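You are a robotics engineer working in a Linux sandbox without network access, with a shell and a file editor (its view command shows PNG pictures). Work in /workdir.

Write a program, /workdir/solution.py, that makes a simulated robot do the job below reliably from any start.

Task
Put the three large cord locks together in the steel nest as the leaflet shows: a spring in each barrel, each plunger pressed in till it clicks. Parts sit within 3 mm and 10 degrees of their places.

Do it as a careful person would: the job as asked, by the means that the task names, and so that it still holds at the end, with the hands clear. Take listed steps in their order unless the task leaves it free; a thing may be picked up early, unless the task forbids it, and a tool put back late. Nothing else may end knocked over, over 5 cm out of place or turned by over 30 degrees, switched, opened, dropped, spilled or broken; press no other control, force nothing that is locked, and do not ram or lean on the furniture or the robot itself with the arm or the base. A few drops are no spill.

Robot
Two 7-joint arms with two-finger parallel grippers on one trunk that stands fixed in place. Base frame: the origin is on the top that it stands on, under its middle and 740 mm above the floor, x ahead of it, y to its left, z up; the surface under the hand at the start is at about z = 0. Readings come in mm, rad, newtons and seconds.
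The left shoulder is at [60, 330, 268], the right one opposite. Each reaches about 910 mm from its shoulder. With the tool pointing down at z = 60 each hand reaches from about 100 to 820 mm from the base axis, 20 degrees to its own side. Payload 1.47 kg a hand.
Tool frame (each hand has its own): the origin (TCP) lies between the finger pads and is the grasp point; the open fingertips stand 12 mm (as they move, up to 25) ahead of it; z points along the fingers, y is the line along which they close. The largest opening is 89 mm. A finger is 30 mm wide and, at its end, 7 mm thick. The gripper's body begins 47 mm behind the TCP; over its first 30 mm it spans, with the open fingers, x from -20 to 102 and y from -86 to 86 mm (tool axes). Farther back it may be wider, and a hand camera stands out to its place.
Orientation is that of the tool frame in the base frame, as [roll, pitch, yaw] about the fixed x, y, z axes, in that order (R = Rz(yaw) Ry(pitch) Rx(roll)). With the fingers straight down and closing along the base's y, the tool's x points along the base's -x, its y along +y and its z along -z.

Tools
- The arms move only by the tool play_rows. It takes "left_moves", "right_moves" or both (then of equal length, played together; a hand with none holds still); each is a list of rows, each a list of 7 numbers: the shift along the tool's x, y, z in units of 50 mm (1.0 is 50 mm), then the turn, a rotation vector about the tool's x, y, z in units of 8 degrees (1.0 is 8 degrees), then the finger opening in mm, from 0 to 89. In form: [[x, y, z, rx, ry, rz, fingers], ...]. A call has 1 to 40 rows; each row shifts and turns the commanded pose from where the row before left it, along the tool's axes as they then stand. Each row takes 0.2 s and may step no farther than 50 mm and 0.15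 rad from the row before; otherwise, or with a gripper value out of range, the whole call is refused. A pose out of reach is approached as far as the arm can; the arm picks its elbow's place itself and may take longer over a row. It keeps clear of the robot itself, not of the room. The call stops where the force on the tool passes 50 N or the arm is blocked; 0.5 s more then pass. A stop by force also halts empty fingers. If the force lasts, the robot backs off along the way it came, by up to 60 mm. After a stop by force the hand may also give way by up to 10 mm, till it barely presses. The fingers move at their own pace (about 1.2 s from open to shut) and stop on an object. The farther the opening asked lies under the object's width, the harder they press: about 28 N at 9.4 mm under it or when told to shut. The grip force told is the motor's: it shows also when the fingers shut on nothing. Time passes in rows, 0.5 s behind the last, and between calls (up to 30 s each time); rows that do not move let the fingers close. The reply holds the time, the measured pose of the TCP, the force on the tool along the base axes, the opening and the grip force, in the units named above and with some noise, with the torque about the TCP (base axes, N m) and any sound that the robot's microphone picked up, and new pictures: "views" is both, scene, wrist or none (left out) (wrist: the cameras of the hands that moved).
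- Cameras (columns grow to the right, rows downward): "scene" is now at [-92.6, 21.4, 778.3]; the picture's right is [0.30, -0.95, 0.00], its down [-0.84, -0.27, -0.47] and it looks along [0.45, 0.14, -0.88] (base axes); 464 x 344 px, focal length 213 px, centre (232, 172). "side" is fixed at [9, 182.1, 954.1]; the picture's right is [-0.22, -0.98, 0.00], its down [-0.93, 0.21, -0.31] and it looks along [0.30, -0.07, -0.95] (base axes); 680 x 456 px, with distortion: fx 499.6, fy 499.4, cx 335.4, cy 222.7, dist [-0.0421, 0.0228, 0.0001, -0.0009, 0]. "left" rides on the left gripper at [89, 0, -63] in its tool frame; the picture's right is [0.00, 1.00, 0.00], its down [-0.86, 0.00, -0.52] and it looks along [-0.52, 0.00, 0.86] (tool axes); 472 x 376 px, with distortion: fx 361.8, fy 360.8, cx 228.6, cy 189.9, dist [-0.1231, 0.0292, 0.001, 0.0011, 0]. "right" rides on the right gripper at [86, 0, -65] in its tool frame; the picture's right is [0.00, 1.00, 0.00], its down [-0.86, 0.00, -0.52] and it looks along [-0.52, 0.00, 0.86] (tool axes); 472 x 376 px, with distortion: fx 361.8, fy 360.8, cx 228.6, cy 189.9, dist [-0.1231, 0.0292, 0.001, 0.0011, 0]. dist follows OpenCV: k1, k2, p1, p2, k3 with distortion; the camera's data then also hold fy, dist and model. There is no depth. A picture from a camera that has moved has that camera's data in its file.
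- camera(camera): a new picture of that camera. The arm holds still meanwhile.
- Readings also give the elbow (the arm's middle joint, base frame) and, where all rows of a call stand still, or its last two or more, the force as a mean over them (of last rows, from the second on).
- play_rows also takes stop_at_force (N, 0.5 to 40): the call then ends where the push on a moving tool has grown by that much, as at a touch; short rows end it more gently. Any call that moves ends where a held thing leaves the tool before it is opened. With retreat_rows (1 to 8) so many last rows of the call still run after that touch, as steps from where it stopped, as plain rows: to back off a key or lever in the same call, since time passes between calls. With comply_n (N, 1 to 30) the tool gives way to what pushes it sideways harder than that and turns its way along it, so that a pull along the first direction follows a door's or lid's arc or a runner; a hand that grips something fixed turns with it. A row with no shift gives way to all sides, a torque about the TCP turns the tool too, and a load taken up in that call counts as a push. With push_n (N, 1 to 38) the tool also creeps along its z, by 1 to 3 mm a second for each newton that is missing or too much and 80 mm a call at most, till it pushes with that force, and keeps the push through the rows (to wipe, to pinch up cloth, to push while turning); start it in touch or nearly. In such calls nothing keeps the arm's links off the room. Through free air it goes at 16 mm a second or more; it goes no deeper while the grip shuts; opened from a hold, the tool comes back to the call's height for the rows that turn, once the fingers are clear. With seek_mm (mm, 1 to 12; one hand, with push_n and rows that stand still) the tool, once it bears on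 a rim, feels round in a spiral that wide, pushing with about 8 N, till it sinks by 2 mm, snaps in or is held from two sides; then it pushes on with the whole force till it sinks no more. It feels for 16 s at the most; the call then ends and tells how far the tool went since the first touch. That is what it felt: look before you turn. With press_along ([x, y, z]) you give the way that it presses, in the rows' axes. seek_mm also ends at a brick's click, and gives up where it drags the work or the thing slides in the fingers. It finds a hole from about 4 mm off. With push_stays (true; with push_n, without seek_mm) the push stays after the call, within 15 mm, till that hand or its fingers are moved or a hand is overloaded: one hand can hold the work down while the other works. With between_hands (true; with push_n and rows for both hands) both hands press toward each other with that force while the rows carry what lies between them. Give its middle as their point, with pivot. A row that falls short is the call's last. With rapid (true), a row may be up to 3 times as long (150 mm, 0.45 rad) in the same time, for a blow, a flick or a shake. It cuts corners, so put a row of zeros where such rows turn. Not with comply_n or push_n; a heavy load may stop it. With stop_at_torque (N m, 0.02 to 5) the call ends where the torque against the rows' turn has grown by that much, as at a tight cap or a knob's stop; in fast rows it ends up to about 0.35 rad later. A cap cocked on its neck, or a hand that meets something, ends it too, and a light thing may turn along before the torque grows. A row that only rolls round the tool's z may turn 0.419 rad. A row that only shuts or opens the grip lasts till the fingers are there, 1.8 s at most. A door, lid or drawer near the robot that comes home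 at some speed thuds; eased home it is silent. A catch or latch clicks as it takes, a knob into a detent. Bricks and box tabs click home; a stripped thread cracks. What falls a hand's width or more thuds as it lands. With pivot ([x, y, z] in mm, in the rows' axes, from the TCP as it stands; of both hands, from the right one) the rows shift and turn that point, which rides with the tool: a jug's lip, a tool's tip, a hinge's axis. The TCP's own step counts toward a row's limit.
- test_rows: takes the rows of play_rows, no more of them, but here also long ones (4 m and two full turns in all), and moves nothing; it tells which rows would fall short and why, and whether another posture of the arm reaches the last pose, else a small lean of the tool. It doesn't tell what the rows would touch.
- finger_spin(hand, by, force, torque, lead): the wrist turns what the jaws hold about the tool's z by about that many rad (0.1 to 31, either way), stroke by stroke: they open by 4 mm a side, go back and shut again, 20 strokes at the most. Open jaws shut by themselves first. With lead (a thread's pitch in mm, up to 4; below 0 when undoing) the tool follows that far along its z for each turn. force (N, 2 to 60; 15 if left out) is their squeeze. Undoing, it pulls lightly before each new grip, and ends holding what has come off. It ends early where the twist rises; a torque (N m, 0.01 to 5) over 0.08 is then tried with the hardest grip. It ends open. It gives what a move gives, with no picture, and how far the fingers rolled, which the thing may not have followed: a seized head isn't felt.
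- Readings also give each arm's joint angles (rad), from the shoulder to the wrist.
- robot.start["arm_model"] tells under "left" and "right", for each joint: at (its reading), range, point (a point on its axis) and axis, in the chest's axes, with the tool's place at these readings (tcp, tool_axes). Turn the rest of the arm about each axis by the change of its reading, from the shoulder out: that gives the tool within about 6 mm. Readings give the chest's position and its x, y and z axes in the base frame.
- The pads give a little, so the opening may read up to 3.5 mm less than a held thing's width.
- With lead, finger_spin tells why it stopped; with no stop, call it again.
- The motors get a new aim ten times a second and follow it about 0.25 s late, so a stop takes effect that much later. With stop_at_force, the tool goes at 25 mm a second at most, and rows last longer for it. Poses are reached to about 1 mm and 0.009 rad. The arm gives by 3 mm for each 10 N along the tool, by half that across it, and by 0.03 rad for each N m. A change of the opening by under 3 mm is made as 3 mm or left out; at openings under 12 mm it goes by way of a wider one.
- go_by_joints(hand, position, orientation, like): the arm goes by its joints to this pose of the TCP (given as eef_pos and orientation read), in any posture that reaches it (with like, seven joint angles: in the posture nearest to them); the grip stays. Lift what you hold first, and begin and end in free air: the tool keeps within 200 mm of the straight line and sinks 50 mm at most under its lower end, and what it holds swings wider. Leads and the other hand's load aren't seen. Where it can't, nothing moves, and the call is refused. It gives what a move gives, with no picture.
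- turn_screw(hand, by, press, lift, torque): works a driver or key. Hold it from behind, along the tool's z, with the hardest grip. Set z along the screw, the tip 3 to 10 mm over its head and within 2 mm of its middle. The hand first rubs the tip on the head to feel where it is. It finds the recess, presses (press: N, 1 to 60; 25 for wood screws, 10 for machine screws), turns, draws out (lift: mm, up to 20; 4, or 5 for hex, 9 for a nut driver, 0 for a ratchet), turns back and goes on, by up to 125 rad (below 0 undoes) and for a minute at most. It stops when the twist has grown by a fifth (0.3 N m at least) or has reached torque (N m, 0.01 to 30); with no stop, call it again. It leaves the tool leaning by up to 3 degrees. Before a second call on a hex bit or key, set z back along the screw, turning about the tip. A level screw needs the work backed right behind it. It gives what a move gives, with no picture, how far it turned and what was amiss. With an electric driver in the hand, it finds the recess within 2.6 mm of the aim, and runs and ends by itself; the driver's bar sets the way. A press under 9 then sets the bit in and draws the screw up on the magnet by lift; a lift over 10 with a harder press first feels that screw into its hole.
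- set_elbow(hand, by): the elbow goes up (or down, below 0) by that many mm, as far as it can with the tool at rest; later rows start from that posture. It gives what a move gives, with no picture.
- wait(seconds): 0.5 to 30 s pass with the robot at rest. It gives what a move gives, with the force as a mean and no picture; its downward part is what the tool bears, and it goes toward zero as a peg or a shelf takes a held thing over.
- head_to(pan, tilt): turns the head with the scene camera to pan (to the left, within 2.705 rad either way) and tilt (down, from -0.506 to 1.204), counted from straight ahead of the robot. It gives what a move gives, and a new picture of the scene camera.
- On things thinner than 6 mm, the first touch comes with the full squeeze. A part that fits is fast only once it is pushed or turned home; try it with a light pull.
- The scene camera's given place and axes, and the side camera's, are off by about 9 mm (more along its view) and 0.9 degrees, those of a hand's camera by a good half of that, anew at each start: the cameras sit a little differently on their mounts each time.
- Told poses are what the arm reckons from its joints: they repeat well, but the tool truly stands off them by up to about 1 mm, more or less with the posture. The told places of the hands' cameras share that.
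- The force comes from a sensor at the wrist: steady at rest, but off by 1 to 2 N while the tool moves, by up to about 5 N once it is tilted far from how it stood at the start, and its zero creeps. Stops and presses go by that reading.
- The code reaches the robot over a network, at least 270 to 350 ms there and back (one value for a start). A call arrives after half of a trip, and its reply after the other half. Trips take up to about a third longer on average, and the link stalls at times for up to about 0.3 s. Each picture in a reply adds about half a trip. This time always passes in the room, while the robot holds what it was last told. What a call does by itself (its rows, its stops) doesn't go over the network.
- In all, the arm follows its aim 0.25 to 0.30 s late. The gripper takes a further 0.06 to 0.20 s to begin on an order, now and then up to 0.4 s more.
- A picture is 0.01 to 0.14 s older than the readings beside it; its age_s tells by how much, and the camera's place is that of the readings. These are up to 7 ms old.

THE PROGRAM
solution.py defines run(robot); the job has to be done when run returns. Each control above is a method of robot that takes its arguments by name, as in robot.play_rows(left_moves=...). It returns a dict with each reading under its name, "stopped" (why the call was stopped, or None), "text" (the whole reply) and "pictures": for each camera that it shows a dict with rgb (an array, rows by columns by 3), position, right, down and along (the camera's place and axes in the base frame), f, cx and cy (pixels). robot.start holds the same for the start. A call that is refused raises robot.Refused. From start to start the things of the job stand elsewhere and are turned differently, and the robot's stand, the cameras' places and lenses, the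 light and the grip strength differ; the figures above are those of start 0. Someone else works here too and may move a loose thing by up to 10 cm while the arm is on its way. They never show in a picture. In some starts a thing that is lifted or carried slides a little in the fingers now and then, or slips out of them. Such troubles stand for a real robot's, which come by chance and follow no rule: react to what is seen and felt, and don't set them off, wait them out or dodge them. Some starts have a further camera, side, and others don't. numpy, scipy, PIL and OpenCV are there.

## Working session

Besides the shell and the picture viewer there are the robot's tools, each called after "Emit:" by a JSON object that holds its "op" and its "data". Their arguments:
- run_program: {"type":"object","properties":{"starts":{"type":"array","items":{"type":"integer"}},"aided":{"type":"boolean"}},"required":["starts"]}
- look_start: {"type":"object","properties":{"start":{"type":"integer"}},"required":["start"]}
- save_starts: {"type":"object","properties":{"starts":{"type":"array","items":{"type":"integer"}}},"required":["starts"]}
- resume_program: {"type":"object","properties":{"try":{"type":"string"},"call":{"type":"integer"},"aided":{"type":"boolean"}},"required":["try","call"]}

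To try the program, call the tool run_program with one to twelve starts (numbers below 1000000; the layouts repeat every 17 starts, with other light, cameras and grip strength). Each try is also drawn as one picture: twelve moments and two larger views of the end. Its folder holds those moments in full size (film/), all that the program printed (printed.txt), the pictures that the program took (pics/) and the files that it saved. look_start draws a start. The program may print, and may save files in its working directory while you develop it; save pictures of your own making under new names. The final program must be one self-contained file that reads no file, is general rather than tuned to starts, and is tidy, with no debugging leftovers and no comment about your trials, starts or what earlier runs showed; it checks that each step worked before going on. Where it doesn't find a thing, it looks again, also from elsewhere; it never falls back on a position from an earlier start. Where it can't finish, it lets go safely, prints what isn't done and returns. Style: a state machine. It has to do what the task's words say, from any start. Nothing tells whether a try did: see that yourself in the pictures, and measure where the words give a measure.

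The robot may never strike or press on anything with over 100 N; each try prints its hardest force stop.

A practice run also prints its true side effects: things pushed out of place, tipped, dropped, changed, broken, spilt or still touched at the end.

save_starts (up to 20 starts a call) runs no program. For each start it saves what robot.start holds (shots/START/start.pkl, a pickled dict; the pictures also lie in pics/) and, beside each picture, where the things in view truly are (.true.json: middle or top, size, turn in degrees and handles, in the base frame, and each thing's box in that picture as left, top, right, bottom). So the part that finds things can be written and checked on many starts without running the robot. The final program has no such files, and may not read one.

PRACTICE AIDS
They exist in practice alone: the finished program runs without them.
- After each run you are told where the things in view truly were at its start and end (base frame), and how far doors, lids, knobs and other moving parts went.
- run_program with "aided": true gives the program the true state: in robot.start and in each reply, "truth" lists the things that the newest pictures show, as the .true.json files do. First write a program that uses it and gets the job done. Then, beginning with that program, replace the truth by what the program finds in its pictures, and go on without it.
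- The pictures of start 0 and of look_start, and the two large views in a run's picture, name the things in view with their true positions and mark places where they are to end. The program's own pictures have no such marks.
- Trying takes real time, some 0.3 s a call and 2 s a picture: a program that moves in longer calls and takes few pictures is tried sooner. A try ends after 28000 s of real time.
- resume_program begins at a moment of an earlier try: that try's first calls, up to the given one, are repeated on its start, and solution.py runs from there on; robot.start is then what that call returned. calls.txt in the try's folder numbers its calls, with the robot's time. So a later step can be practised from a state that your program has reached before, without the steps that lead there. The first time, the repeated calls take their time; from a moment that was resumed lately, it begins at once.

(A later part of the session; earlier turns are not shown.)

```bash
cd /workdir; cat src/50_bench.py src/60_hand.py src/65_measure.py
```

```text
# ---------------------------------------------------------------- what is known of the bench

class Bench:
    """The room, the nest with what is in it, the racks, the leaflet and the loose parts."""
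    PLAN_REACH, PLAN_STEP = 600, 2

    def __init__(self, nest, extent):
        self.nest, self.extent, self.plan_origin = nest, extent, nest
        self.leaflet, self.racks, self.loose = None, [], []
        self.rack_plan = np.zeros((2 * self.PLAN_REACH // self.PLAN_STEP + 1,) * 2, np.uint8)
        self.stacks = [{}, {}, {}]    # for each pocket: shape -> pose in the nest's frame

    def pocket(self, index, z=POCKET_FLOOR):
        return self.nest @ shift((index - 1) * POCKET_PITCH, 0, z)

    def fitted(self):
        """Shape and pose of each part that shows in the nest."""
        return [(shape, self.nest @ pose) for stack in self.stacks for shape, pose in stack.items() if shape is not SPRING]

    def nest_boxes(self):
        return ([Box(self.nest, centred(NEST_LENGTH), centred(NEST_WIDTH), (0, NEST_TOP), 0.5)]
                + [shape.box(pose, 0.5) for shape, pose in self.fitted()])

    def boxes(self, without=None):
        left, right, back = self.extent
        wide, high = centred(3000), (0, 2000)
        boxes = [TABLE, *TRUNK, Box(self.nest, (left - 500, left), wide, high, 10),
                 Box(self.nest, (right, right + 500), wide, high, 20), Box(self.nest, wide, (back, back + 500), high, 20)]
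        if self.leaflet is None:
            return boxes + [Box(self.nest, centred(800), (90, back), (0, LEAFLET_HEIGHT), 10)]
        return (boxes + leaflet_panels(self.leaflet) + self.racks + self.nest_boxes()
                + [part.shape.box(part.pose) for part in self.loose if part is not without])

    def on_table(self, points, border=25):
        x, y, _ = np.moveaxis(apply(inv(self.nest), points), -1, 0)
        left, right, back = self.extent
        return (x > left + border) & (x < right - border) & (np.abs(y) < back - border)

    def covers(self, view):
        """The solids that may hide loose parts in a picture and whose own colours mean nothing."""
        panels = [box.corners for box in leaflet_panels(self.leaflet)]
        return [*view.finger_solids(), *view.robot_solids, *view.load_solids, np.vstack(panels),
                *(solid for shape, pose in self.fitted() for solid in shape.at(pose))]

    def update_racks(self, view, hidden):
        brown = cv2.GaussianBlur(view.tones[..., 0] + 3 * view.tones[..., 1], (0, 0), 1)
        brown = np.where(brown > 0.3, 1.0, -1.0) * ~(hidden | (view.tones[..., 0] > 0.65))
        foot, top = (grid(self.plan_origin, self.PLAN_REACH, self.PLAN_STEP, z) for z in (2, RACK_TOP - 2))
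        near = self.on_table(foot) & (norm(foot - view.pose[:3, 3]) < 1.8 * view.pose[2, 3])
        both = np.minimum(view.sample(brown, foot), view.sample(brown, top)) * near
        self.rack_plan[both > 0.5], self.rack_plan[both < -0.5] = 1, 0
        clean = cv2.morphologyEx(self.rack_plan, cv2.MORPH_CLOSE, np.ones((3, 3), np.uint8))
        clean = cv2.morphologyEx(clean, cv2.MORPH_OPEN, np.ones((7, 7), np.uint8))
        self.racks = []
        for contour in cv2.findContours(clean, cv2.RETR_EXTERNAL, cv2.CHAIN_APPROX_SIMPLE)[0]:
            centre, size, angle = cv2.minAreaRect(contour * self.PLAN_STEP - self.PLAN_REACH)
            if size[0] * size[1] > 900:
                pose = self.plan_origin @ planar(*centre, rad(angle))
                self.racks.append(Box(pose, centred(size[0] + 4), centred(size[1] + 4), (0, RACK_TOP), 1.5))

    def evidence(self, view, hidden):
        """+1 where a picture shows a loose part, -1 on bare table and 0 where it cannot tell."""
        blue, red, _ = view.tones.transpose(2, 0, 1)
        wood = (blue < 0.25).astype(np.float32)
        level = cv2.blur(blue * wood, (61, 61)) / (cv2.blur(wood, (61, 61)) + 1e-3)
        blocks = view.mask([box.grown(1.5) for box in (self.nest_boxes()[0], *self.racks)], 3)
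        evidence = np.where(blocks, ramp(blue - red, 1.2, 0.15).clip(0), ramp(blue - level, 0.28, 0.12))
        coarse = cv2.resize(np.dstack(np.meshgrid(*map(np.arange, view.size))).astype(np.float32), (60, 48))
        ground = view.on_level(coarse, 0)
        near = self.on_table(ground) & (norm(ground - view.pose[:3, 3]) < 2.2 * view.pose[2, 3])
        evidence *= ~hidden * cv2.resize(near.astype(np.uint8), tuple(view.size))
        return np.where(ndimage.binary_fill_holes(evidence > 0) & (evidence < 0.5), 0.5, evidence)

    def scan(self, view):
        """Bring the racks and loose parts up to date with a picture."""
        measure_nest(view, self)
        covers = self.covers(view)
        hidden = view.mask(covers, 4)
        self.update_racks(view, hidden | view.mask([self.nest_boxes()[0].grown(1.5)], 3))
        evidence = self.evidence(view, hidden)
        plastic = view.tones[..., 0] - view.tones[..., 1] - 0.3 * view.tones[..., 2] > 1.75
        open_ground, kept = evidence.copy(), []
        for part in self.loose:
            mask = view.mask(part.solids)
            cover, whole = evidence[mask], view.shows(np.vstack(part.solids), 0).all()
            if (cover < -0.5).sum() > 0.6 * max(len(cover), 20) and (whole or part.seen_from < 250):
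                continue
            clear = whole and (cover != 0).mean() > 0.9
            closer = norm(view.pose[:3, 3] - part.middle) < max(0.9 * part.seen_from, 190)
            kept.append(part)
            if not (clear and closer) and (cover < -0.5).sum() < 0.25 * max(len(cover), 20):
                open_ground[view.mask(part.solids, 4)] = 0
        self.loose = kept
        for _ in range(14):
            count, labels, stats, centres = cv2.connectedComponentsWithStats((open_ground > 0).astype(np.uint8))
            ground = view.on_level(centres[1:], 7)
            areas = stats[1:, 4] * (norm(ground - view.pose[:3, 3]) / view.focal[0]) ** 2
            if count == 1 or areas.max() < 20:
                break
            blob = labels == areas.argmax() + 1
            shapes = (BARREL, PLUNGER) if plastic[blob].mean() > 0.15 else (SPRING,)
            if areas.max() < (260 if SPRING in shapes else 2500):
                filled, visible, part = identify(view, open_ground, blob, shapes, covers)
                if filled > 0.6 and visible > 0.5:
                    self.note(replace(part, seen_from=part.seen_from * (1 if visible > 0.8 else 3)))
                    blob &= view.mask(part.solids, 2 + int(600 / part.seen_from))
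            open_ground[blob] = 0

    def note(self, new):
        """Take a sighting in, unless a better one of the same place is known."""
        reach = 9 if new.shape is SPRING else 22
        same = [old for old in self.loose
                if (old.shape is SPRING) == (new.shape is SPRING) and norm((old.middle - new.middle)[:2]) < reach]
        if any(new.seen_from > max(1.5 * old.seen_from, 330) for old in same):
            return
        self.loose = [old for old in self.loose if old not in same] + [new]


# ---------------------------------------------------------------- moving a hand

LINK_MARGIN, PALM_MARGIN, TRAVEL_MARGIN = 14.0, 4.0, 10.0
TRAVEL_FLOOR = Box(np.eye(4), centred(4000), centred(4000), (-500, 38), 0)
BALL = 1.1 * unit(np.array([p for p in itertools.product((-1, 0, 1), repeat=3) if any(p)], float))


def tool_spheres(opening, load=None):
    """Spheres round the gripper, and round the part that it holds, in the tool frame."""
    spheres = [PALM_SPHERES + [0, 0, 0, PALM_MARGIN], finger_spheres(opening)]
    if load:
        along = np.outer([0.2, 0.5, 0.8], UP) * load.shape.height
        spheres.append(np.c_[apply(load.in_tool, along), np.full(3, load.shape.length / 2 + 1)])
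    return np.vstack(spheres)


def raised(pose, height):
    return shift(z=height) @ pose


@dataclass
class Load:
    shape: Shape
    in_tool: np.ndarray
    width: float


class Hand:
    """One arm with its gripper and camera. `readings` is shared by both hands and always holds the newest."""

    def __init__(self, robot, side, readings):
        self.robot, self.side, self.readings = robot, side, readings
        self.arm = Arm(robot.start, side)
        self.aim, self.grip, self.load = self.pose, FULL_OPENING, None
        self.mount = inv(self.pose) @ View(robot.start["pictures"][side]).told
        self.correction, self.calibrated = np.eye(4), False
        self.other = self.rest_posture = None
        self.foot = Box(shift(*self.arm.shoulder[:2]), centred(110), centred(110), (0, 230), 15)

    @property
    def pose(self):
        turn = Rotation.from_euler("xyz", self.readings[self.side + "_orientation"]).as_matrix()
        return frame(turn, self.readings[self.side + "_eef_pos"])

    @property
    def q(self):
        return np.array(self.readings[self.side + "_joint angles"])

    @property
    def opening(self):
        return float(np.clip(self.readings[self.side + "_gripper_width"], 0, FULL_OPENING))

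    @property
    def force(self):
        return np.array(self.readings[self.side + "_force"])

    @property
    def spheres(self):
        return tool_spheres(self.opening, self.load)

    def body(self, q):
        """Spheres round the whole arm in a posture, in the base frame."""
        fingers = [(0, y * (self.opening / 2 + 12), z, 30) for y in (-1, 1) for z in (0, -45)]
        return np.column_stack(self.arm.spheres(q, np.vstack([PALM_SPHERES, fingers])))

    # ---- commands

    def call(self, control, **arguments):
        try:
            reply = getattr(self.robot, control)(**arguments)
        except self.robot.Refused as refusal:
            raise Setback(f"{control} was refused: {refusal}") from refusal
        self.readings.update(reply)
        return reply

    def glide(self, goal, step=35.0, **options):
        """Move the tool along a straight line, `step` mm a row; gives the reply."""
        start = self.aim
        distance, angle = gap_between(start, goal)
        count = max(1, math.ceil(max(distance / step, angle / 0.12)))
        poses = [between(start, goal, k / count) for k in range(count + 1)]
        moves = [inv(a) @ b for a, b in zip(poses, poses[1:])]
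        rows = [np.r_[move[:3, 3] / 50, to_rotvec(move[:3, :3]) / rad(8), self.grip].tolist() for move in moves]
        for first in range(0, count, 40):
            reply = self.call("play_rows", **{self.side + "_moves": rows[first:first + 40]}, **options)
            self.aim = poses[min(first + 40, count)]
            if reply["stopped"] or gap_between(self.pose, self.aim)[0] > 15:
                self.aim = self.pose
                break
        return reply

    def move(self, goal, step=35.0):
        """A glide through free air, which has to arrive."""
        reply = self.glide(goal, step)
        distance, angle = gap_between(self.pose, goal)
        if reply["stopped"] or distance > 4 or angle > 0.05:
            self.aim = self.pose
            raise Setback(f"the {self.side} hand fell short: {reply['stopped']}")

    def feel(self, goal, force, step):
        """Glide until the tool meets something; tells whether it did."""
        return bool(self.glide(goal, step, stop_at_force=force)["stopped"])

    def set_fingers(self, opening):
        if opening != self.grip:
            self.grip = float(opening)
            self.glide(self.aim)

    def swing(self, q):
        goal = self.arm.pose(q)
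        reply = self.call("go_by_joints", hand=self.side, position=goal[:3, 3].tolist(), like=q.tolist(),
                          orientation=Rotation.from_matrix(goal[:3, :3]).as_euler("xyz").tolist())
        self.aim = goal
        if reply["stopped"] or gap_between(self.pose, goal)[0] > 6:
            self.aim = self.pose
            raise Setback(f"the {self.side} hand did not arrive: {reply['stopped']}")

    def look(self):
        view = View(self.call("camera", camera=self.side)["pictures"][self.side], self)
        arms = np.vstack([self.other.body(self.other.q), self.body(self.q)[:13]])
        view.robot_solids = [s[:3] + s[3] * BALL for s in arms] + [b.corners for b in (*TRUNK, self.foot, self.other.foot)]
        if self.load:
            view.load_solids = self.load.shape.at(view.tool @ self.load.in_tool)
        return view

    # ---- planning

    def obstacles(self, boxes, other_posture=None):
        other = self.other.body(self.other.q if other_posture is None else other_posture)
        return Obstacles([*boxes, self.other.foot], other + [0, 0, 0, 15])

    def link_room(self, q, obstacles):
        """The room that postures leave round the arm's links, and between the gripper and its own arm."""
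        centres, radii = self.arm.spheres(q, np.vstack([PALM_SPHERES, (0, 0, -10, 45)]))
        links = len(LINK_SPHERES)
        room = obstacles.room(centres[..., 2:links, :], radii[2:links] + LINK_MARGIN)
        to_self = norm(centres[..., links:, None, :] - centres[..., None, :15, :]) - radii[links:, None] - radii[:15]
        to_foot = Obstacles([self.foot]).room(centres[..., 13:, :], radii[13:])
        return np.minimum(np.minimum(room, to_foot), to_self.min((-1, -2)) - 8)

    def posture_for(self, poses, obstacles):
        """The best posture at the first pose from which the arm can glide through the others, and its cost."""
        q, swivel = self.arm.postures(poses[0])
        cost = self.arm.awkwardness(q, swivel) + 0.15 * np.abs(q - self.q).max(1, initial=0)
        order = np.argsort(cost)[:120]
        q, cost = q[order], cost[order]
        room = self.link_room(q, obstacles) if len(q) else cost
        cost = np.where(room > 0, cost + 0.02 * np.maximum(25 - room, 0), np.inf)
        for _ in range(3):
            if not np.isfinite(cost).any():
                break
            best = cost.argmin()
            if self.can_glide(q[best], poses[1:], obstacles):
                return q[best], cost[best]
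            cost[np.abs(q - q[best]).max(1) < 0.25] = np.inf
        return None, np.inf

    def can_glide(self, q, poses, obstacles):
        for pose in poses:
            path = self.arm.follow(q, pose)
            if path is None or abs(path[-1, 6]) > 2.85 or self.link_room(path, obstacles).min() < 0:
                return False
            q = path[-1]
        return True

    def can_swing(self, a, b, obstacles, for_tool):
        """Whether the straight line between two postures is free; ends that lie near things may be left and met."""
        span = np.abs(b - a).max()
        share = np.linspace(0, 1, 3 + int(span / 0.04))
        path = a + share[:, None] * (b - a)
        centres, radii = self.arm.spheres(path, self.spheres)
        links = len(LINK_SPHERES)
        for room, margin in ((for_tool.room(centres[:, links:], radii[links:]), TRAVEL_MARGIN),
                             (self.link_room(path, obstacles), 0)):
            ease = np.minimum(room[0] + 25 * span * share, room[-1] + 25 * span * (1 - share))
            if (room < np.minimum(margin, ease - 2)).any():
                return False
        return True

    def swing_in_parts(self, goal):
        """Swing along the straight line in joints, in pieces so short that the tool's way bends little."""
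        start = self.q
        places = self.arm.links(start + np.linspace(0, 1, 11)[:, None] * (goal - start))[1][:, 6]
        bend = norm(places - np.linspace(places[0], places[-1], 11)).max()
        sag = min(places[0, 2], places[-1, 2]) - places[:, 2].min()
        if bend > 110 or sag > 25:
            self.swing_in_parts((start + goal) / 2)
            self.swing_in_parts(goal)
        else:
            self.swing(goal)

    def travel(self, goal, boxes):
        """Go to a posture, by way of others where the direct way is not free."""
        start = self.q
        if np.abs(goal - start).max() < 0.02:
            return
        obstacles, for_tool = self.obstacles(boxes), self.obstacles([*boxes, TRAVEL_FLOOR])
        chance, middle = np.random.default_rng(0), (start + goal) / 2
        back = np.eye(7)[1] * -self.arm.sign[1]
        routes = [[], *([middle + lift * back] for lift in (0.12, 0.25, 0.45)),
                  *([start + lift * back, goal + lift * back] for lift in (0.15, 0.3, 0.5, 0.7))]
        for spread in np.linspace(0.1, 0.8, 150):
            stray = chance.normal(0, spread, 7) * [1, 0.5, 0.6, 0.7, 0.6, 0.7, 0.5] + 0.5 * spread * back
            routes += [[middle + stray], [start + stray, goal + stray]]
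        for route in routes:
            if route:
                centres, radii = self.arm.spheres(np.array(route), self.spheres)
                room = np.minimum(for_tool.room(centres[:, len(LINK_SPHERES):], radii[len(LINK_SPHERES):]) - TRAVEL_MARGIN,
                                  self.link_room(np.array(route), obstacles))
                if room.min() < 0 or self.arm.room_to_limits(np.array(route)).min() < 0.15:
                    continue
            stops = [start, *route, goal]
            if all(self.can_swing(a, b, obstacles, for_tool) for a, b in zip(stops, stops[1:])):
                for stop in stops[1:]:
                    self.swing_in_parts(stop)
                return
        raise Setback(f"no free way for the {self.side} arm")

    def viewing_pose(self, point, distance, yaw, tilt):
        """The tool's pose with the camera aimed at a point, `tilt` away from straight down."""
        axis = self.mount[:3, 2]
        turn = tool_turn(yaw, math.atan2(-axis[0], axis[2]) - tilt)
        return frame(turn, point - turn @ (self.mount[:3, 3] + distance * axis))


def tool_room(pose, spheres, obstacles):
    return obstacles.room(apply(pose, spheres[:, :3]), spheres[:, 3])


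# ---------------------------------------------------------------- close measurements

def calibrate(hand, views, nest):
    """Find how the camera truly sits, from the outlines of the fingers and of the nest; gives the nest's pose."""
    sights = []
    for k, view in enumerate(views):
        own = 10 + 4 * k

        def fingers(x, view=view, own=own):
            return [apply(inv(hand.mount @ twist(x)), solid) for solid in finger_solids(view.opening + x[own])]

        def roots(x, view=view):
            return [apply(inv(hand.mount @ twist(x)), corners((-25, 25), (-90, 90), (-50, tip_reach(view.opening) - 34)))]

        def top(x, view=view, own=own):
            pose = shift(*x[own + 1:own + 4]) @ nest @ planar(*x[6:10])
            return [apply(inv(view.told @ twist(x)) @ pose, NEST_RIM)]

        sights += [Sight(view, CUE_DARK, fingers, roots), Sight(view, CUE_STEEL, top, fingers)]
    spread = np.r_[(4,) * 3, (0.01,) * 3, 8, 8, 0.03, 1, (0.3, 0.4, 0.4, 0.4) * len(views)]
    x = fit(sights, np.zeros(len(spread)), spread, (24, 18, 12, 8, 5, 3, 2, 1.5))
    if min(sight.match for sight in sights) < 0.5:
        raise Setback(f"the {hand.side} camera could not be aligned")
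    hand.correction, hand.calibrated = twist(x), True
    return nest @ planar(*x[6:10])


def measure_nest(view, bench):
    """Refresh the nest's pose from a close picture: each posture of an arm sees it a little differently."""
    to_camera = inv(view.pose) @ bench.nest
    hidden = [apply(inv(view.pose), s) for s in bench.covers(view)]
    sight = Sight(view, CUE_STEEL, lambda x: [apply(to_camera @ planar(*x), NEST_RIM)], lambda x: hidden)
    x = fit([sight], np.zeros(4), (0.7, 0.7, 0.004, 0.4), (6, 4, 2, 1.5))
    if sight.hits > 50 and sight.match > 0.5:
        bench.nest = bench.nest @ planar(*x)


def measure_load(view, load):
    """How the held part sits in the fingers, and the share of its outline that was found."""
    pinch = shift(z=tip_reach(load.width) - FINGER_ROUNDING)

    def in_tool(x):
        return pinch @ twist(x) @ inv(pinch) @ load.in_tool

    sights = part_sights(view, load.shape, lambda x: view.tool @ in_tool(x), 6, view.finger_solids())
    x = fit(sights, np.zeros(6), (0.5, 0.1, 0.5, 0.01, 0.02, 0.08), (8, 5, 3, 2, 1.5))
    return in_tool(x), sights[0].match
```

```bash
cd /workdir; cat src/70_plan.py src/dev.py
```

```text
# ---------------------------------------------------------------- planning a part's way

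HOVER_OVER_TABLE, HOVER_OVER_NEST = 52.0, 72.0
FINGER_CORNER, FINGER_ROUNDING = 12.0, 3.85    # where the fingertip's corners are, and their radius
OPEN_TO_TAKE, OPEN_TO_LEAVE = 9.0, 5.0


@dataclass
class Grasp:
    pose: np.ndarray
    width: float
    cost: float


@dataclass
class Target:
    """Where to let a part go: the poses to try, lowest first. On the table it is also known as a resting part."""
    poses: list
    cost: float = 0.0
    resting: Part = None

    @property
    def most_tilt(self):
        return -math.cos(rad(65 if self.resting else 57))


@dataclass
class Plan:
    hand: Hand
    part: Part
    grasp: Grasp
    target: Target
    release: np.ndarray    # the part's pose when it is let go
    cost: float


def pinch_pose(point, yaw, pitch, across, width):
    """The tool's pose with `point` just behind the fingertips, `across` from their middle."""
    turn = tool_turn(yaw, pitch)
    return frame(turn, point - turn @ [across, 0, tip_reach(width) - FINGER_ROUNDING])


def grasps(part):
    """The ways to pinch a resting part."""
    shape, heading = part.shape, yaw_of(part.spot)
    if part.lying:
        width = shape.length if part.rest == "flat" else shape.width
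        level = FINGER_ROUNDING + 0.8
        for end in (0, 1) if shape is SPRING else (0,):
            point = apply(part.pose, UP * (shape.station if end else shape.height - shape.station))
            for turn, pitch, cost in ((0, 55, 0), (0, 63, 0.3), (0, 47, 0.3), (0, 73, 1.2), (1, -30, 2)):
                yield Grasp(pinch_pose(np.r_[point[:2], level], heading + (turn + end) * np.pi, rad(pitch),
                                       -math.copysign(FINGER_CORNER, pitch), width), width, cost)
        point = apply(part.pose, UP * shape.height * (0.86 if shape is PLUNGER else 0.5))
        for turn, (pitch, across, cost) in itertools.product((0, 1), (
                (0, 0, 0), (0, 8, 0.3), (0, -8, 0.3), (20, -FINGER_CORNER, 0.6), (-20, FINGER_CORNER, 0.6))):
            yield Grasp(pinch_pose(np.r_[point[:2], level], heading + turn * np.pi, rad(pitch), across, width), width, cost)
        return
    point = np.r_[part.spot[:2, 3], shape.height - shape.bite + FINGER_ROUNDING]
    for yaw in range(0, 360, 30 if shape is SPRING else 90):
        lengthwise = shape is not SPRING and yaw % 180 != 0
        width = shape.length if lengthwise else shape.width
        if (shape, part.rest) == (PLUNGER, "inverted"):
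            width = np.ptp(shape.solids[0], axis=0)[0 if lengthwise else 1]
        for pitch, across, cost in ((0, 0, 0), (0, 8, 0.4), (0, -8, 0.4), (15, -6, 0.5), (-15, 6, 0.5),
                                    (32, -10, 1.2), (-32, 10, 1.2)):
            yield Grasp(pinch_pose(point, heading + rad(yaw), rad(pitch), across, width), width, cost + 2.0 * lengthwise)


def nest_targets(bench, part, pocket, grasp):
    """Where a part so grasped may be let go in a pocket."""
    if part.shape is not SPRING:
        levels = (POCKET_FLOOR, POCKET_FLOOR + 3, POCKET_FLOOR + 6) if part.shape is BARREL else (MOUTH - 10, MOUTH - 7)
        return [Target([bench.pocket(pocket, z) @ planar(0, 0, yaw) for z in levels]) for yaw in (0, np.pi)]
    # A spring is the same all round and from both ends; the fingers best close across the bore's narrow way.
    in_tool = inv(grasp.pose) @ part.pose
    stand = np.eye(4) if in_tool[2, 2] < 0 else frame(rot_x(np.pi), UP * SPRING.height)
    closing = inv(in_tool @ inv(stand))[:2, 1]
    across = np.pi / 2 - math.atan2(closing[1], closing[0])
    return [Target([bench.pocket(pocket, MOUTH - depth) @ planar(0, 0, across + yaw) @ stand for depth in (6, 4, 2, -0.5)],
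                   1.5 * math.sin(yaw) ** 2) for yaw in np.radians(np.arange(0, 360, 30))]


def hover(pose, level):
    """The tool's pose straight above, with the fingertips at a level."""
    lowest = apply(pose, corners((-16, 16), [0], [tip_reach(15)]))[:, 2].min()
    return raised(pose, max(level - lowest, 15))


def carrying_hover(pose, load, level):
    lowest = apply(pose @ load.in_tool, np.vstack(load.shape.solids))[:, 2].min()
    return hover(raised(pose, max(level - lowest - 15, 0)), level)


class Planner:
    """Finds hands, grasps and places that are within reach and clear of everything."""

    def __init__(self, bench, hands):
        self.bench, self.hands = bench, hands
        self.chance, self.doubt = np.random.default_rng(1), 0.0

    def whim(self):
        """A chance cost, which grows with the setbacks so that a failed choice is not made over and over."""
        return self.doubt * self.chance.random()

    def approach(self, hand, pose, above, opening, obstacles, load=None):
        """The posture to hover in, and its cost, if the tool can come straight down from there to a pose."""
        fingers = tool_spheres(opening)
        if pose[2, 2] > -0.25 or min(tool_room(between(pose, above, s), fingers, obstacles) for s in (0, 0.3, 0.6)) < 0:
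            return None, np.inf
        if tool_room(above, tool_spheres(opening, load), obstacles) < 3:
            return None, np.inf
        return hand.posture_for([above, pose], obstacles)

    def landing(self, hand, load, target, obstacles):
        """The lowest of a target's poses that the hand can bring its load to, the posture above it and the cost."""
        fingers = np.vstack([finger_spheres(load.width), tool_spheres(load.width + OPEN_TO_LEAVE)])
        for rank, release in enumerate(target.poses):
            pose = release @ inv(load.in_tool)
            if tool_room(pose, fingers, obstacles) >= 0:
                above = carrying_hover(pose, load, HOVER_OVER_TABLE if target.resting else HOVER_OVER_NEST)
                q, cost = self.approach(hand, pose, above, load.width + OPEN_TO_LEAVE, obstacles, load)
                return release, q, cost + target.cost + 0.4 * rank
        return None, None, np.inf

    def best(self, part, targets, hands, lifted, bias=lambda hand, grasp: 0.0):
        """The cheapest plan that takes a part to one of `targets(grasp)`, or None."""
        boxes, best = self.bench.boxes(without=lifted), None
        worlds = {hand: hand.obstacles(boxes, hand.other.rest_posture) for hand in hands}
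        options = [(grasp.cost + bias(hand, grasp) + self.whim(), hand, grasp) for hand in hands for grasp in grasps(part)]
        for base, hand, grasp in sorted(options, key=lambda option: option[0]):
            if best and base + 0.6 > best.cost:
                break
            load, obstacles = Load(part.shape, inv(grasp.pose) @ part.pose, grasp.width), worlds[hand]
            upright = [t for t in targets(grasp) if (t.poses[0] @ inv(load.in_tool))[2, 2] < t.most_tilt]
            above = hover(grasp.pose, HOVER_OVER_TABLE)
            cost = self.approach(hand, grasp.pose, above, grasp.width + OPEN_TO_TAKE, obstacles)[1] if upright else np.inf
            for target in sorted(upright, key=lambda target: target.cost):
                if base + cost + target.cost + 0.3 < (best.cost if best else np.inf):
                    release, _, more = self.landing(hand, load, target, obstacles)
                    if base + cost + more < (best.cost if best else np.inf):
                        best = Plan(hand, part, grasp, target, release, base + cost + more)
        return best

    def direct(self, part, pocket, hands, lifted, bias=lambda hand, grasp: 0.0):
        return self.best(part, lambda grasp: nest_targets(self.bench, part, pocket, grasp), hands, lifted, bias)

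    def free_spots(self, lifted, room):
        """Places on the table with room all round, the handiest first."""
        obstacles = Obstacles(self.bench.boxes(without=lifted)[1:])
        spots = grid(self.bench.nest, 300, 30, 10).reshape(-1, 3)
        spots = spots[self.bench.on_table(spots, 120)]
        gaps = obstacles.room(spots[:, None], np.zeros(1))
        cost = norm(spots - self.bench.nest[:3, 3]) - 2.5 * np.minimum(gaps, 70) + 2 * np.maximum(260 - norm(spots), 0)
        chosen = []
        for spot in spots[np.argsort(cost)][gaps[np.argsort(cost)] > room]:
            if all(norm(spot - other) > 70 for other in chosen):
                chosen.append(spot)
        return chosen

    def staged(self, part, pocket, hands, bias=lambda hand, grasp: 0.0):
        """A plan that sets a part down on the table so that it can go from there into the nest, or None."""
        rests = {BARREL: ["upright", "flat", "edge"], SPRING: ["upright", "flat"], PLUNGER: ["flat", "edge"]}[part.shape]
        for spot in self.free_spots(part, 35)[:6]:
            targets = []
            for rest, yaw in itertools.product(rests, np.radians(np.arange(0, 360, 45))):
                resting = Part(part.shape, rest, planar(*spot[:2], yaw_of(self.bench.nest) + yaw))
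                onward = self.direct(resting, pocket, self.hands, part)
                if onward:
                    targets.append(Target([resting.pose], onward.cost, resting))
            plan = self.best(part, lambda grasp: [t for t in targets if level_jaws(grasp, part, t)], hands, part, bias)
            if plan:
                return plan
        return None

    def plan(self, part, pocket, hands, bias=lambda hand, grasp: 0.0):
        direct = self.direct(part, pocket, hands, part, bias)
        if direct and direct.cost < 6 + self.doubt:
            return direct
        staged = self.staged(part, pocket, hands, bias)
        return staged if staged and (not direct or staged.target.cost + 2 < direct.cost) else direct


def level_jaws(grasp, part, target):
    """Whether the fingers still close along a level line when the part has come to its target."""
    return abs((target.poses[0] @ inv(part.pose) @ grasp.pose)[2, 1]) < 0.05




# ================= development only
import pickle, time, os, traceback
_run = run
LOG, SHEETS = [], []


class Recorder:
    def __init__(self, robot):
        self._robot, self.start, self.Refused = robot, robot.start, robot.Refused

    def __getattr__(self, name):
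        def call(**arguments):
            try:
                reply = getattr(self._robot, name)(**arguments)
            except self.Refused as refusal:
                LOG.append((name, arguments, str(refusal)))
                raise
            LOG.append((name, arguments, reply))
            if reply.get("stopped") and "stop_at_force" not in arguments:
                print(f"   [call {len(LOG)} stopped: {reply['stopped']}]")
            return reply
        return call


def _trace(name):
    inner = getattr(Job, name)

    def state(self):
        plan = self.plan
        what = f" {plan.hand.side} {plan.part} cost {plan.cost:.1f}{' STAGED' * bool(plan.target.resting)} pocket {self.pocket}" if name == "approach" else ""
        print(f"== {name} call {len(LOG)} t={self.hands[0].readings['time_s']:.0f}{what}", flush=True)
        return inner(self)
    state.__name__ = name
    setattr(Job, name, state)


for _name in ("locate survey approach take carry set_down insert press search recover finish inspect extract "
              "check_ends put_back give_up").split():
    if hasattr(Job, _name):
        _trace(_name)


def run(robot):
    np.set_printoptions(precision=2, suppress=True, linewidth=160)
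    try:
        _run(Recorder(robot))
    except Exception:
        print("CRASH", traceback.format_exc())
    finally:
        if getattr(robot, "replay", False) is not True:
            pickle.dump((robot.start, LOG), open("log.pkl", "wb"))
```

```bash
cd /workdir; cat src/80_job.py; cat replay.py; ls runs/009_start0 runs/009_start0/film; cat runs/009_start5/printed.txt
```

```text
# ---------------------------------------------------------------- the job

class Job:
    """The state machine: each state is a method that returns the next one."""

    def __init__(self, robot):
        self.robot, readings = robot, dict(robot.start)
        self.hands = left, right = [Hand(robot, side, readings) for side in SIDES]
        left.other, right.other = right, left
        self.bench = self.planner = self.plan = self.pocket = None
        self.active = None
        self.clicked = set()
        self.setbacks = 0

    def run(self):
        state = self.locate
        while state:
            try:
                state = state()
            except Setback as trouble:
                print(f"Setback in {state.__name__}: {trouble}")
                self.setbacks += 1
                state = self.recover if self.setbacks < 4 else None

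    # ---- helpers

    def park(self, hand):
        hand.travel(hand.rest_posture, self.bench.boxes())

    def bring(self, hand, q):
        """Take a hand to a posture, with the other one out of the way."""
        self.park(hand.other)
        self.active = hand
        hand.travel(q, self.bench.boxes())

    def look_at(self, point, distance, tilt, hands=None, yaw_cost=lambda yaw: 0.0, opening=None):
        """Take a picture of a point with whichever hand and heading suit best."""
        options = []
        for hand in hands or self.hands:
            obstacles = hand.obstacles(self.bench.boxes(), hand.other.rest_posture)
            spheres = tool_spheres(max(hand.opening, opening or 0), hand.load)
            for yaw in np.radians(np.arange(0, 360, 30)):
                pose = hand.viewing_pose(point, distance, yaw_of(self.bench.nest) + yaw, tilt)
                if tool_room(pose, spheres, obstacles) > TRAVEL_MARGIN:
                    q, cost = hand.posture_for([pose], obstacles)
                    options.append((cost + yaw_cost(yaw) + 0.7 * (hand is not self.active) + self.planner.whim(), hand, q))
        cost, hand, q = min(options, key=lambda option: option[0], default=(np.inf, None, None))
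        if not np.isfinite(cost):
            raise Setback(f"no hand can look at ({point[0]:.0f}, {point[1]:.0f})")
        self.bring(hand, q)
        if opening is not None:
            hand.set_fingers(opening)
        return hand.look()

    def choose_rest_posture(self, hand):
        """A posture away from the nest and on the arm's own side."""
        obstacles, options = Obstacles([*self.bench.boxes(), hand.other.foot]), []
        for radius, heading, height, turn in itertools.product(
                (240, 330), np.radians(np.arange(-100, 101, 20)), (350, 480), (-1.5, 1.5)):
            place = hand.arm.shoulder * [1, 1, 0] + [radius * math.cos(heading), radius * math.sin(heading), height]
            pose = frame(tool_turn(heading + turn), place)
            cost = (0.015 * max(560 - norm(place - self.bench.nest[:3, 3]), 0) + 0.5 * abs(heading)
                    + 0.01 * max(330 - place[1] * np.sign(hand.arm.shoulder[1]), 0))
            if tool_room(pose, tool_spheres(FULL_OPENING), obstacles) > 20:
                q, more = hand.posture_for([pose], obstacles)
                options.append((cost + more, q))
        cost, q = min(options, key=lambda option: option[0], default=(np.inf, None))
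        return q if np.isfinite(cost) else hand.q

    # ---- getting to know the bench

    def locate(self):
        """Find the nest and the table's edges roughly, from the head."""
        view = View(self.robot.start["pictures"]["scene"])
        view.robot_solids = [s[:3] + s[3] * BALL for hand in self.hands for s in hand.body(hand.q)]
        view.robot_solids += [box.corners for box in TRUNK[:2]]
        score, nest = find_nest([view], shift(350), 600, 4)[0]
        self.bench = Bench(nest, table_extent([view], nest))
        self.planner = Planner(self.bench, self.hands)
        for hand in self.hands:
            hand.move(raised(hand.aim, max(350 - hand.pose[2, 3], 20)))
        for hand in self.hands:
            hand.rest_posture = self.choose_rest_posture(hand)
        return self.survey

    def survey(self):
        """Look down on the bench with the hands' cameras, and align those cameras."""
        bench = self.bench
        views = [self.look_at(apply(bench.nest, (x, 15, 0)), 420, 0, yaw_cost=lambda yaw: 4 * abs(math.cos(yaw)))
                 for x in (-240, 0, 240)]
        score, bench.nest = find_nest(views[1:2], bench.nest, 140, 1.5)[0]
        bench.leaflet = fit_leaflet(views, bench.nest)
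        if score < 0.6 or bench.leaflet is None:
            raise Setback("the nest or the leaflet does not show")
        close = []
        for hand in (self.active, self.active.other):
            middle = bench.pocket(1, NEST_TOP)[:3, 3]
            first = self.look_at(middle, 220, rad(5), [hand], lambda yaw: 2 * abs(math.cos(yaw)), FULL_OPENING)
            heading = yaw_of(first.tool) - yaw_of(bench.nest) + np.pi
            second = self.look_at(middle, 190, rad(31), [hand], lambda yaw: 2 * abs(math.cos(yaw - heading)), 24)
            bench.nest = calibrate(hand, [first, second], bench.nest)
            close += [first, second]
        bench.leaflet = fit_leaflet(views, bench.nest)
        for view in views + close:
            bench.scan(view)
        return self.choose

    # ---- moving the parts

    def choose(self):
        """Pick the next part and its pocket, in the leaflet's order."""
        bench = self.bench
        for shape in LEAFLET_ORDER:
            for self.pocket, stack in enumerate(bench.stacks):
                if shape is PLUNGER and shape in stack and self.pocket not in self.clicked:
                    return self.press
                if shape not in stack:
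                    parts = sorted((part for part in bench.loose if part.shape is shape),
                                   key=lambda part: norm(part.middle - bench.nest[:3, 3]))
                    for part in parts:
                        self.plan = self.planner.plan(part, self.pocket, self.hands,
                                                      lambda hand, grasp: 0.7 * (hand is not self.active))
                        if self.plan:
                            return self.approach
                    return self.search
        return self.finish

    def approach(self):
        """Hover over the part and look at it from close by."""
        plan, bench = self.plan, self.bench
        hand, opening = plan.hand, plan.grasp.width + OPEN_TO_TAKE
        obstacles = hand.obstacles(bench.boxes(without=plan.part), hand.other.rest_posture)
        q, _ = self.planner.approach(hand, plan.grasp.pose, hover(plan.grasp.pose, HOVER_OVER_TABLE), opening, obstacles)
        if q is None:
            raise Setback(f"the {plan.part} is out of reach")
        self.bring(hand, q)
        hand.set_fingers(opening)
        bench.scan(hand.look())
        part = min(bench.loose, key=lambda part: norm(part.middle - plan.part.middle), default=None)
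        if not part or part.shape is not plan.part.shape or norm(part.middle - plan.part.middle) > 25:
            raise Setback(f"the {plan.part} is not there")

        def bias(_, grasp):
            return 4 * gap_between(grasp.pose, plan.grasp.pose)[1]

        if plan.target.resting:
            self.plan = self.planner.best(part, lambda grasp: [plan.target] * level_jaws(grasp, part, plan.target),
                                          [hand], part, bias)
        else:
            self.plan = self.planner.direct(part, self.pocket, [hand], part, bias)
        if not self.plan:
            raise Setback(f"the {part} cannot be taken from here")
        distance, angle = gap_between(self.plan.grasp.pose, plan.grasp.pose)
        return self.take if distance < 15 and angle < 0.35 and part.seen_from < 200 else self.approach

    def take(self):
        """Come down on the part, pinch it and lift it."""
        plan = self.plan
        hand, part, grasp = plan.hand, plan.part, plan.grasp
        above = hover(grasp.pose, HOVER_OVER_TABLE)
        hand.set_fingers(grasp.width + OPEN_TO_TAKE)
        hand.move(above)
        hand.move(raised(grasp.pose, 3), 12)
        if part.lying:
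            if not hand.feel(raised(grasp.pose, -4), 2.5, 0.8):
                raise Setback("the table was not felt")
            print("table felt at", (hand.pose - grasp.pose)[:3, 3])
            hand.move(raised(hand.aim, 0.9))
            held = raised(part.pose, hand.aim[2, 3] - grasp.pose[2, 3])
        else:
            hand.move(grasp.pose)
            held = part.pose
        pose = hand.pose
        hand.set_fingers(0)
        print("grip", hand.opening, hand.readings[hand.side + "_grip_force"], (inv(pose) @ hand.pose)[:3, 3], (inv(grasp.pose) @ hand.pose)[:3, 3], hand.force)
        if not grasp.width - 4 < hand.opening < grasp.width + 1.5:
            raise Setback(f"the fingers did not close on the {part}")
        hand.load = Load(part.shape, centre_in_jaws(inv(hand.pose) @ held, part.shape), grasp.width)
        self.bench.loose.remove(part)
        hand.move(carrying_hover(grasp.pose, hand.load, HOVER_OVER_TABLE), 20)
        return self.carry

    def carry(self):
        """Take the part over its target and check how it sits in the fingers."""
        plan, bench = self.plan, self.bench
        hand = plan.hand
        release, q, _ = self.planner.landing(hand, hand.load, plan.target, hand.obstacles(bench.boxes()))
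        if q is None:
            raise Setback("the part cannot be brought to its place")
        in_nest = inv(bench.nest) @ release
        self.bring(hand, q)
        view = hand.look()
        in_tool, match = measure_load(view, hand.load)
        print("load", match, (in_tool - hand.load.in_tool)[:3, 3], np.degrees(to_rotvec(in_tool[:3, :3] @ hand.load.in_tool[:3, :3].T)), hand.opening)
        hand.load.in_tool = in_tool
        if plan.target.resting:
            plan.release = release
            return self.set_down
        before = bench.nest
        measure_nest(view, bench)
        print("nest", (inv(before) @ bench.nest)[:3, 3])
        plan.release = bench.nest @ in_nest
        return self.insert

    def let_go(self, hand, level):
        hand.set_fingers(hand.load.width + OPEN_TO_LEAVE)
        hand.load = None
        hand.move(raised(hand.aim, 14), 7)
        hand.move(hover(hand.aim, level))

    def set_down(self):
        plan = self.plan
        hand = plan.hand
        goal = plan.release @ inv(hand.load.in_tool)
        hand.move(raised(goal, 4), 15)
        hand.feel(raised(goal, -3), 2.5, 0.8)
        print("set down at", (hand.pose - goal)[:3, 3])
        self.let_go(hand, HOVER_OVER_TABLE)
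        self.bench.loose.append(replace(plan.target.resting))
        return self.choose

    def insert(self):
        plan, bench = self.plan, self.bench
        hand, shape = plan.hand, plan.part.shape
        goal = plan.release @ inv(hand.load.in_tool)
        rim = bench.nest[2, 3] + (NEST_TOP if shape is BARREL else MOUTH)
        foot = apply(plan.release, np.vstack(shape.solids))[:, 2].min()
        hand.move(raised(goal, rim + 12 - foot), 20)
        hand.move(raised(goal, rim + 3 - foot), 5)
        print("over", (inv(bench.nest)[:3, :3] @ (hand.pose - goal)[:3, 3]))
        touched = hand.feel(raised(goal, -2 * (shape is BARREL)), 3, 1.2)
        print("insert", touched, (inv(bench.nest)[:3, :3] @ (hand.pose - goal)[:3, 3]), hand.force)
        hand.look()
        self.let_go(hand, HOVER_OVER_NEST)
        bench.stacks[self.pocket][shape] = inv(bench.nest) @ plan.release
        bench.scan(hand.look())
        return self.choose

    def press(self):
        bench, hand = self.bench, self.active
        top = bench.pocket(self.pocket, MOUTH + PLUNGER.height - 8)[:3, 3]
        options = []
        for yaw in np.radians(np.arange(0, 360, 90)):
            pose = pinch_pose(top + UP * FINGER_ROUNDING, yaw_of(bench.nest) + yaw, 0, 0, 0)
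            q, cost = hand.posture_for([raised(pose, 25), raised(pose, -20)], hand.obstacles(bench.boxes()))
            options.append((cost + abs(math.sin(yaw)), pose, q))
        _, pose, q = min(options, key=lambda option: option[0])
        self.bring(hand, q)
        hand.set_fingers(0)
        hand.look()
        hand.move(raised(pose, 4), 10)
        hand.feel(raised(pose, -12), 2, 0.8)
        for _ in range(24):
            reply = hand.glide(raised(hand.aim, -1.0))
            print("press", hand.aim[2, 3] - tip_reach(0), hand.pose[2, 3] - tip_reach(0), hand.force, reply["stopped"], [l for l in reply["text"].split("\n") if "sound" in l or "click" in l])
            if hand.force[2] > 38:
                break
        print(reply["text"], reply.keys())
        hand.move(raised(pose, 25), 8)
        hand.look()
        hand.move(raised(pose, 4), 10)
        hand.feel(raised(pose, -15), 1.5, 0.6)
        print("top after", hand.pose[2, 3] - tip_reach(0))
        hand.move(raised(pose, 25), 8)
        self.clicked.add(self.pocket)
        return self.choose

    def search(self):
        print("search", [str(part) for part in self.bench.loose])
        return self.finish

    def recover(self):
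        hand = self.active
        hand.move(raised(hand.aim, 40))
        return self.choose

    def finish(self):
        for hand in self.hands:
            self.park(hand)


def centre_in_jaws(in_tool, shape):
    """A pinched part's pose in the tool frame, once the pads have centred it and squared it to themselves."""
    turn = in_tool[:3, :3]
    axis = unit([0, 1, 0] - turn[:, 2] * turn[1, 2])
    middle = apply(in_tool, UP * shape.height / 2)
    turn = from_rotvec(np.cross(axis, [0, 1, 0])) @ turn
    return frame(turn, middle * [1, 0, 1] - turn[:, 2] * shape.height / 2)


def run(robot):
    Job(robot).run()
"""replay.py RUN [first last [scale cols]]: reruns solution.py on a recorded try, draws each picture with the bench overlay."""
import sys,pickle,glob,os,numpy as np,importlib.util
from viz import *
run=glob.glob(f'runs/{sys.argv[1]}*')[0]
src=os.environ.get('SRC','solution.py')
spec=importlib.util.spec_from_file_location('sol',src); S=importlib.util.module_from_spec(spec); sys.modules['sol']=S; spec.loader.exec_module(S)
start,log=pickle.load(open(run+'/log.pkl','rb'))
lo,hi=(int(sys.argv[2]),int(sys.argv[3])) if len(sys.argv)>3 else (0,9999)
K=float(sys.argv[4]) if len(sys.argv)>4 else 1; COLS=int(sys.argv[5]) if len(sys.argv)>5 else 4
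class End(BaseException): pass
class Fake:
    replay=True
    class Refused(Exception): pass
    def __init__(s): s.start=start; s.i=0
    def __getattr__(s,name):
        def call(**a):
            flush()
            if s.i>=len(log) or s.i>hi: raise End
            n,b,r=log[s.i]
            if n!=name: print('DIVERGED at',s.i+1,n,name); raise End
            s.i+=1
            if isinstance(r,str): raise s.Refused(r)
            return r
        return call
F=Fake(); ims=[]; pend=[]; J=[]
look=S.Hand.look
def look2(self):
    v=look(self); pend.append((F.i,v)); return v
S.Hand.look=look2
init=S.Job.__init__
def init2(self,r): init(self,r); J.append(self)
S.Job.__init__=init2
def flush(force=False):
    if J and J[0].bench is not None and (force or J[0].bench.loose or any(J[0].bench.stacks)):
        for i,v in pend:
            if lo<=i<=hi:
                if v.hand.load and v.load_solids: v.load_solids=v.hand.load.shape.at(v.tool@v.hand.load.in_tool)
                ims.append(draw_bench(v,J[0].bench,vars(S),K,f'{i} {v.hand.side}'))
        pend.clear()
try: S.run(F)
except End: pass
flush(True)
if ims: sheet(ims,COLS); print(len(ims),'pictures')
runs/009_start0:
calls.txt
film
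film.png
log.pkl
pics
printed.txt
solution.py

runs/009_start0/film:
00_0s.png
01_26s.png
02_50s.png
03_76s.png
04_95s.png
05_125s.png
06_149s.png
07_188s.png
08_222s.png
09_276s.png
10_324s.png
11_399s.png
== locate call 0 t=0
== survey call 2 t=3
== approach call 26 t=44 right barrel (upright) at (194, 271) cost 2.7 pocket 0
== take call 30 t=53
grip 14.7 27.5 [ 0.14 -0.01  0.03] [ 0.14  0.04 -0.6 ] [ 0.  -0.2  0.1]
== carry call 35 t=61
load 0.7142857142857143 [-0.86  0.04 -0.28] [-0.22 -1.13 -0.12] 14.7
nest [-0.14 -0.07  0.06]
== insert call 38 t=66
over [-0.24  0.04 17.15]
insert True [-0.44  0.04 13.15] [0.1 0.1 0.4]
== approach call 46 t=75 left barrel (upright) at (447, 341) cost 1.4 pocket 1
== take call 51 t=86
grip 14.7 27.7 [-0.08  0.05  0.1 ] [-0.11  0.37  0.27] [0.  0.2 0. ]
== carry call 56 t=93
load 1.0 [ 0.14  0.11 -0.27] [-0.14  0.09 -0.57] 14.7
nest [ 0.03  0.42 -0.27]
== insert call 60 t=99
over [ 0.03  0.3  16.38]
insert True [ 0.43  0.1  10.48] [-0.7 -0.1  0. ]
== approach call 68 t=109 left barrel (upright) at (252, 440) cost 0.7 pocket 2
== take call 72 t=117
grip 14.7 27.9 [-0.  -0.  -0.1] [ 0.14  0.02 -0.23] [0.1 0.3 0. ]
== carry call 77 t=125
load 0.8333333333333334 [ 0.2   0.19 -0.17] [-0.41  0.04  0.13] 14.7
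nest [ 0.25 -0.02  0.17]
== insert call 80 t=129
over [ 0.33  0.12 16.58]
insert True [0.13 0.02 0.08] [-0.1  0.4  0.1]
== approach call 88 t=141 left spring (upright) at (322, 198) cost 0.6 pocket 0
== take call 92 t=176
grip 8.1 28.4 [-0.   0.1  0. ] [-0.16  0.16 -0.04] [0.  0.2 0.1]
== carry call 97 t=184
load 0.4666666666666667 [-0.3  -0.   -0.32] [ 0.   -0.07  0.09] 8.1
nest [ 0.05 -0.03  0.39]
== insert call 100 t=188
over [-0.05 -0.03  8.64]
insert True [0.15 0.57 1.94] [-0.2  0.2  0.1]
== approach call 108 t=198 left spring (flat) at (298, 218) cost 4.3 STAGED pocket 1
CRASH Traceback (most recent call last):
  File "solution.py", line 1686, in run
    _run(Recorder(robot))
    ~~~~^^^^^^^^^^^^^^^^^
  File "solution.py", line 1638, in run
    Job(robot).run()
    ~~~~~~~~~~~~~~^^
  File "solution.py", line 1365, in run
    state = state()
  File "solution.py", line 1672, in state
    return inner(self)
  File "solution.py", line 1493, in approach
    self.plan = self.planner.best(part, lambda grasp: [plan.target] * level_jaws(grasp, part, plan.target),
                ~~~~~~~~~~~~~~~~~^^^^^^^^^^^^^^^^^^^^^^^^^^^^^^^^^^^^^^^^^^^^^^^^^^^^^^^^^^^^^^^^^^^^^^^^^^
                                  [hand], part, bias)
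                                  ^^^^^^^^^^^^^^^^^^^
  File "solution.py", line 1293, in best
    upright = [t for t in targets(grasp) if (t.poses[0] @ inv(load.in_tool))[2, 2] < t.most_tilt]
                          ~~~~~~~^^^^^^^
  File "solution.py", line 1493, in <lambda>
    self.plan = self.planner.best(part, lambda grasp: [plan.target] * level_jaws(grasp, part, plan.target),
                                                      ~~~~~~~~~~~~~~^~~~~~~~~~~~~~~~~~~~~~~~~~~~~~~~~~~~~~
TypeError: can't multiply sequence by non-int of type 'numpy.bool'
```

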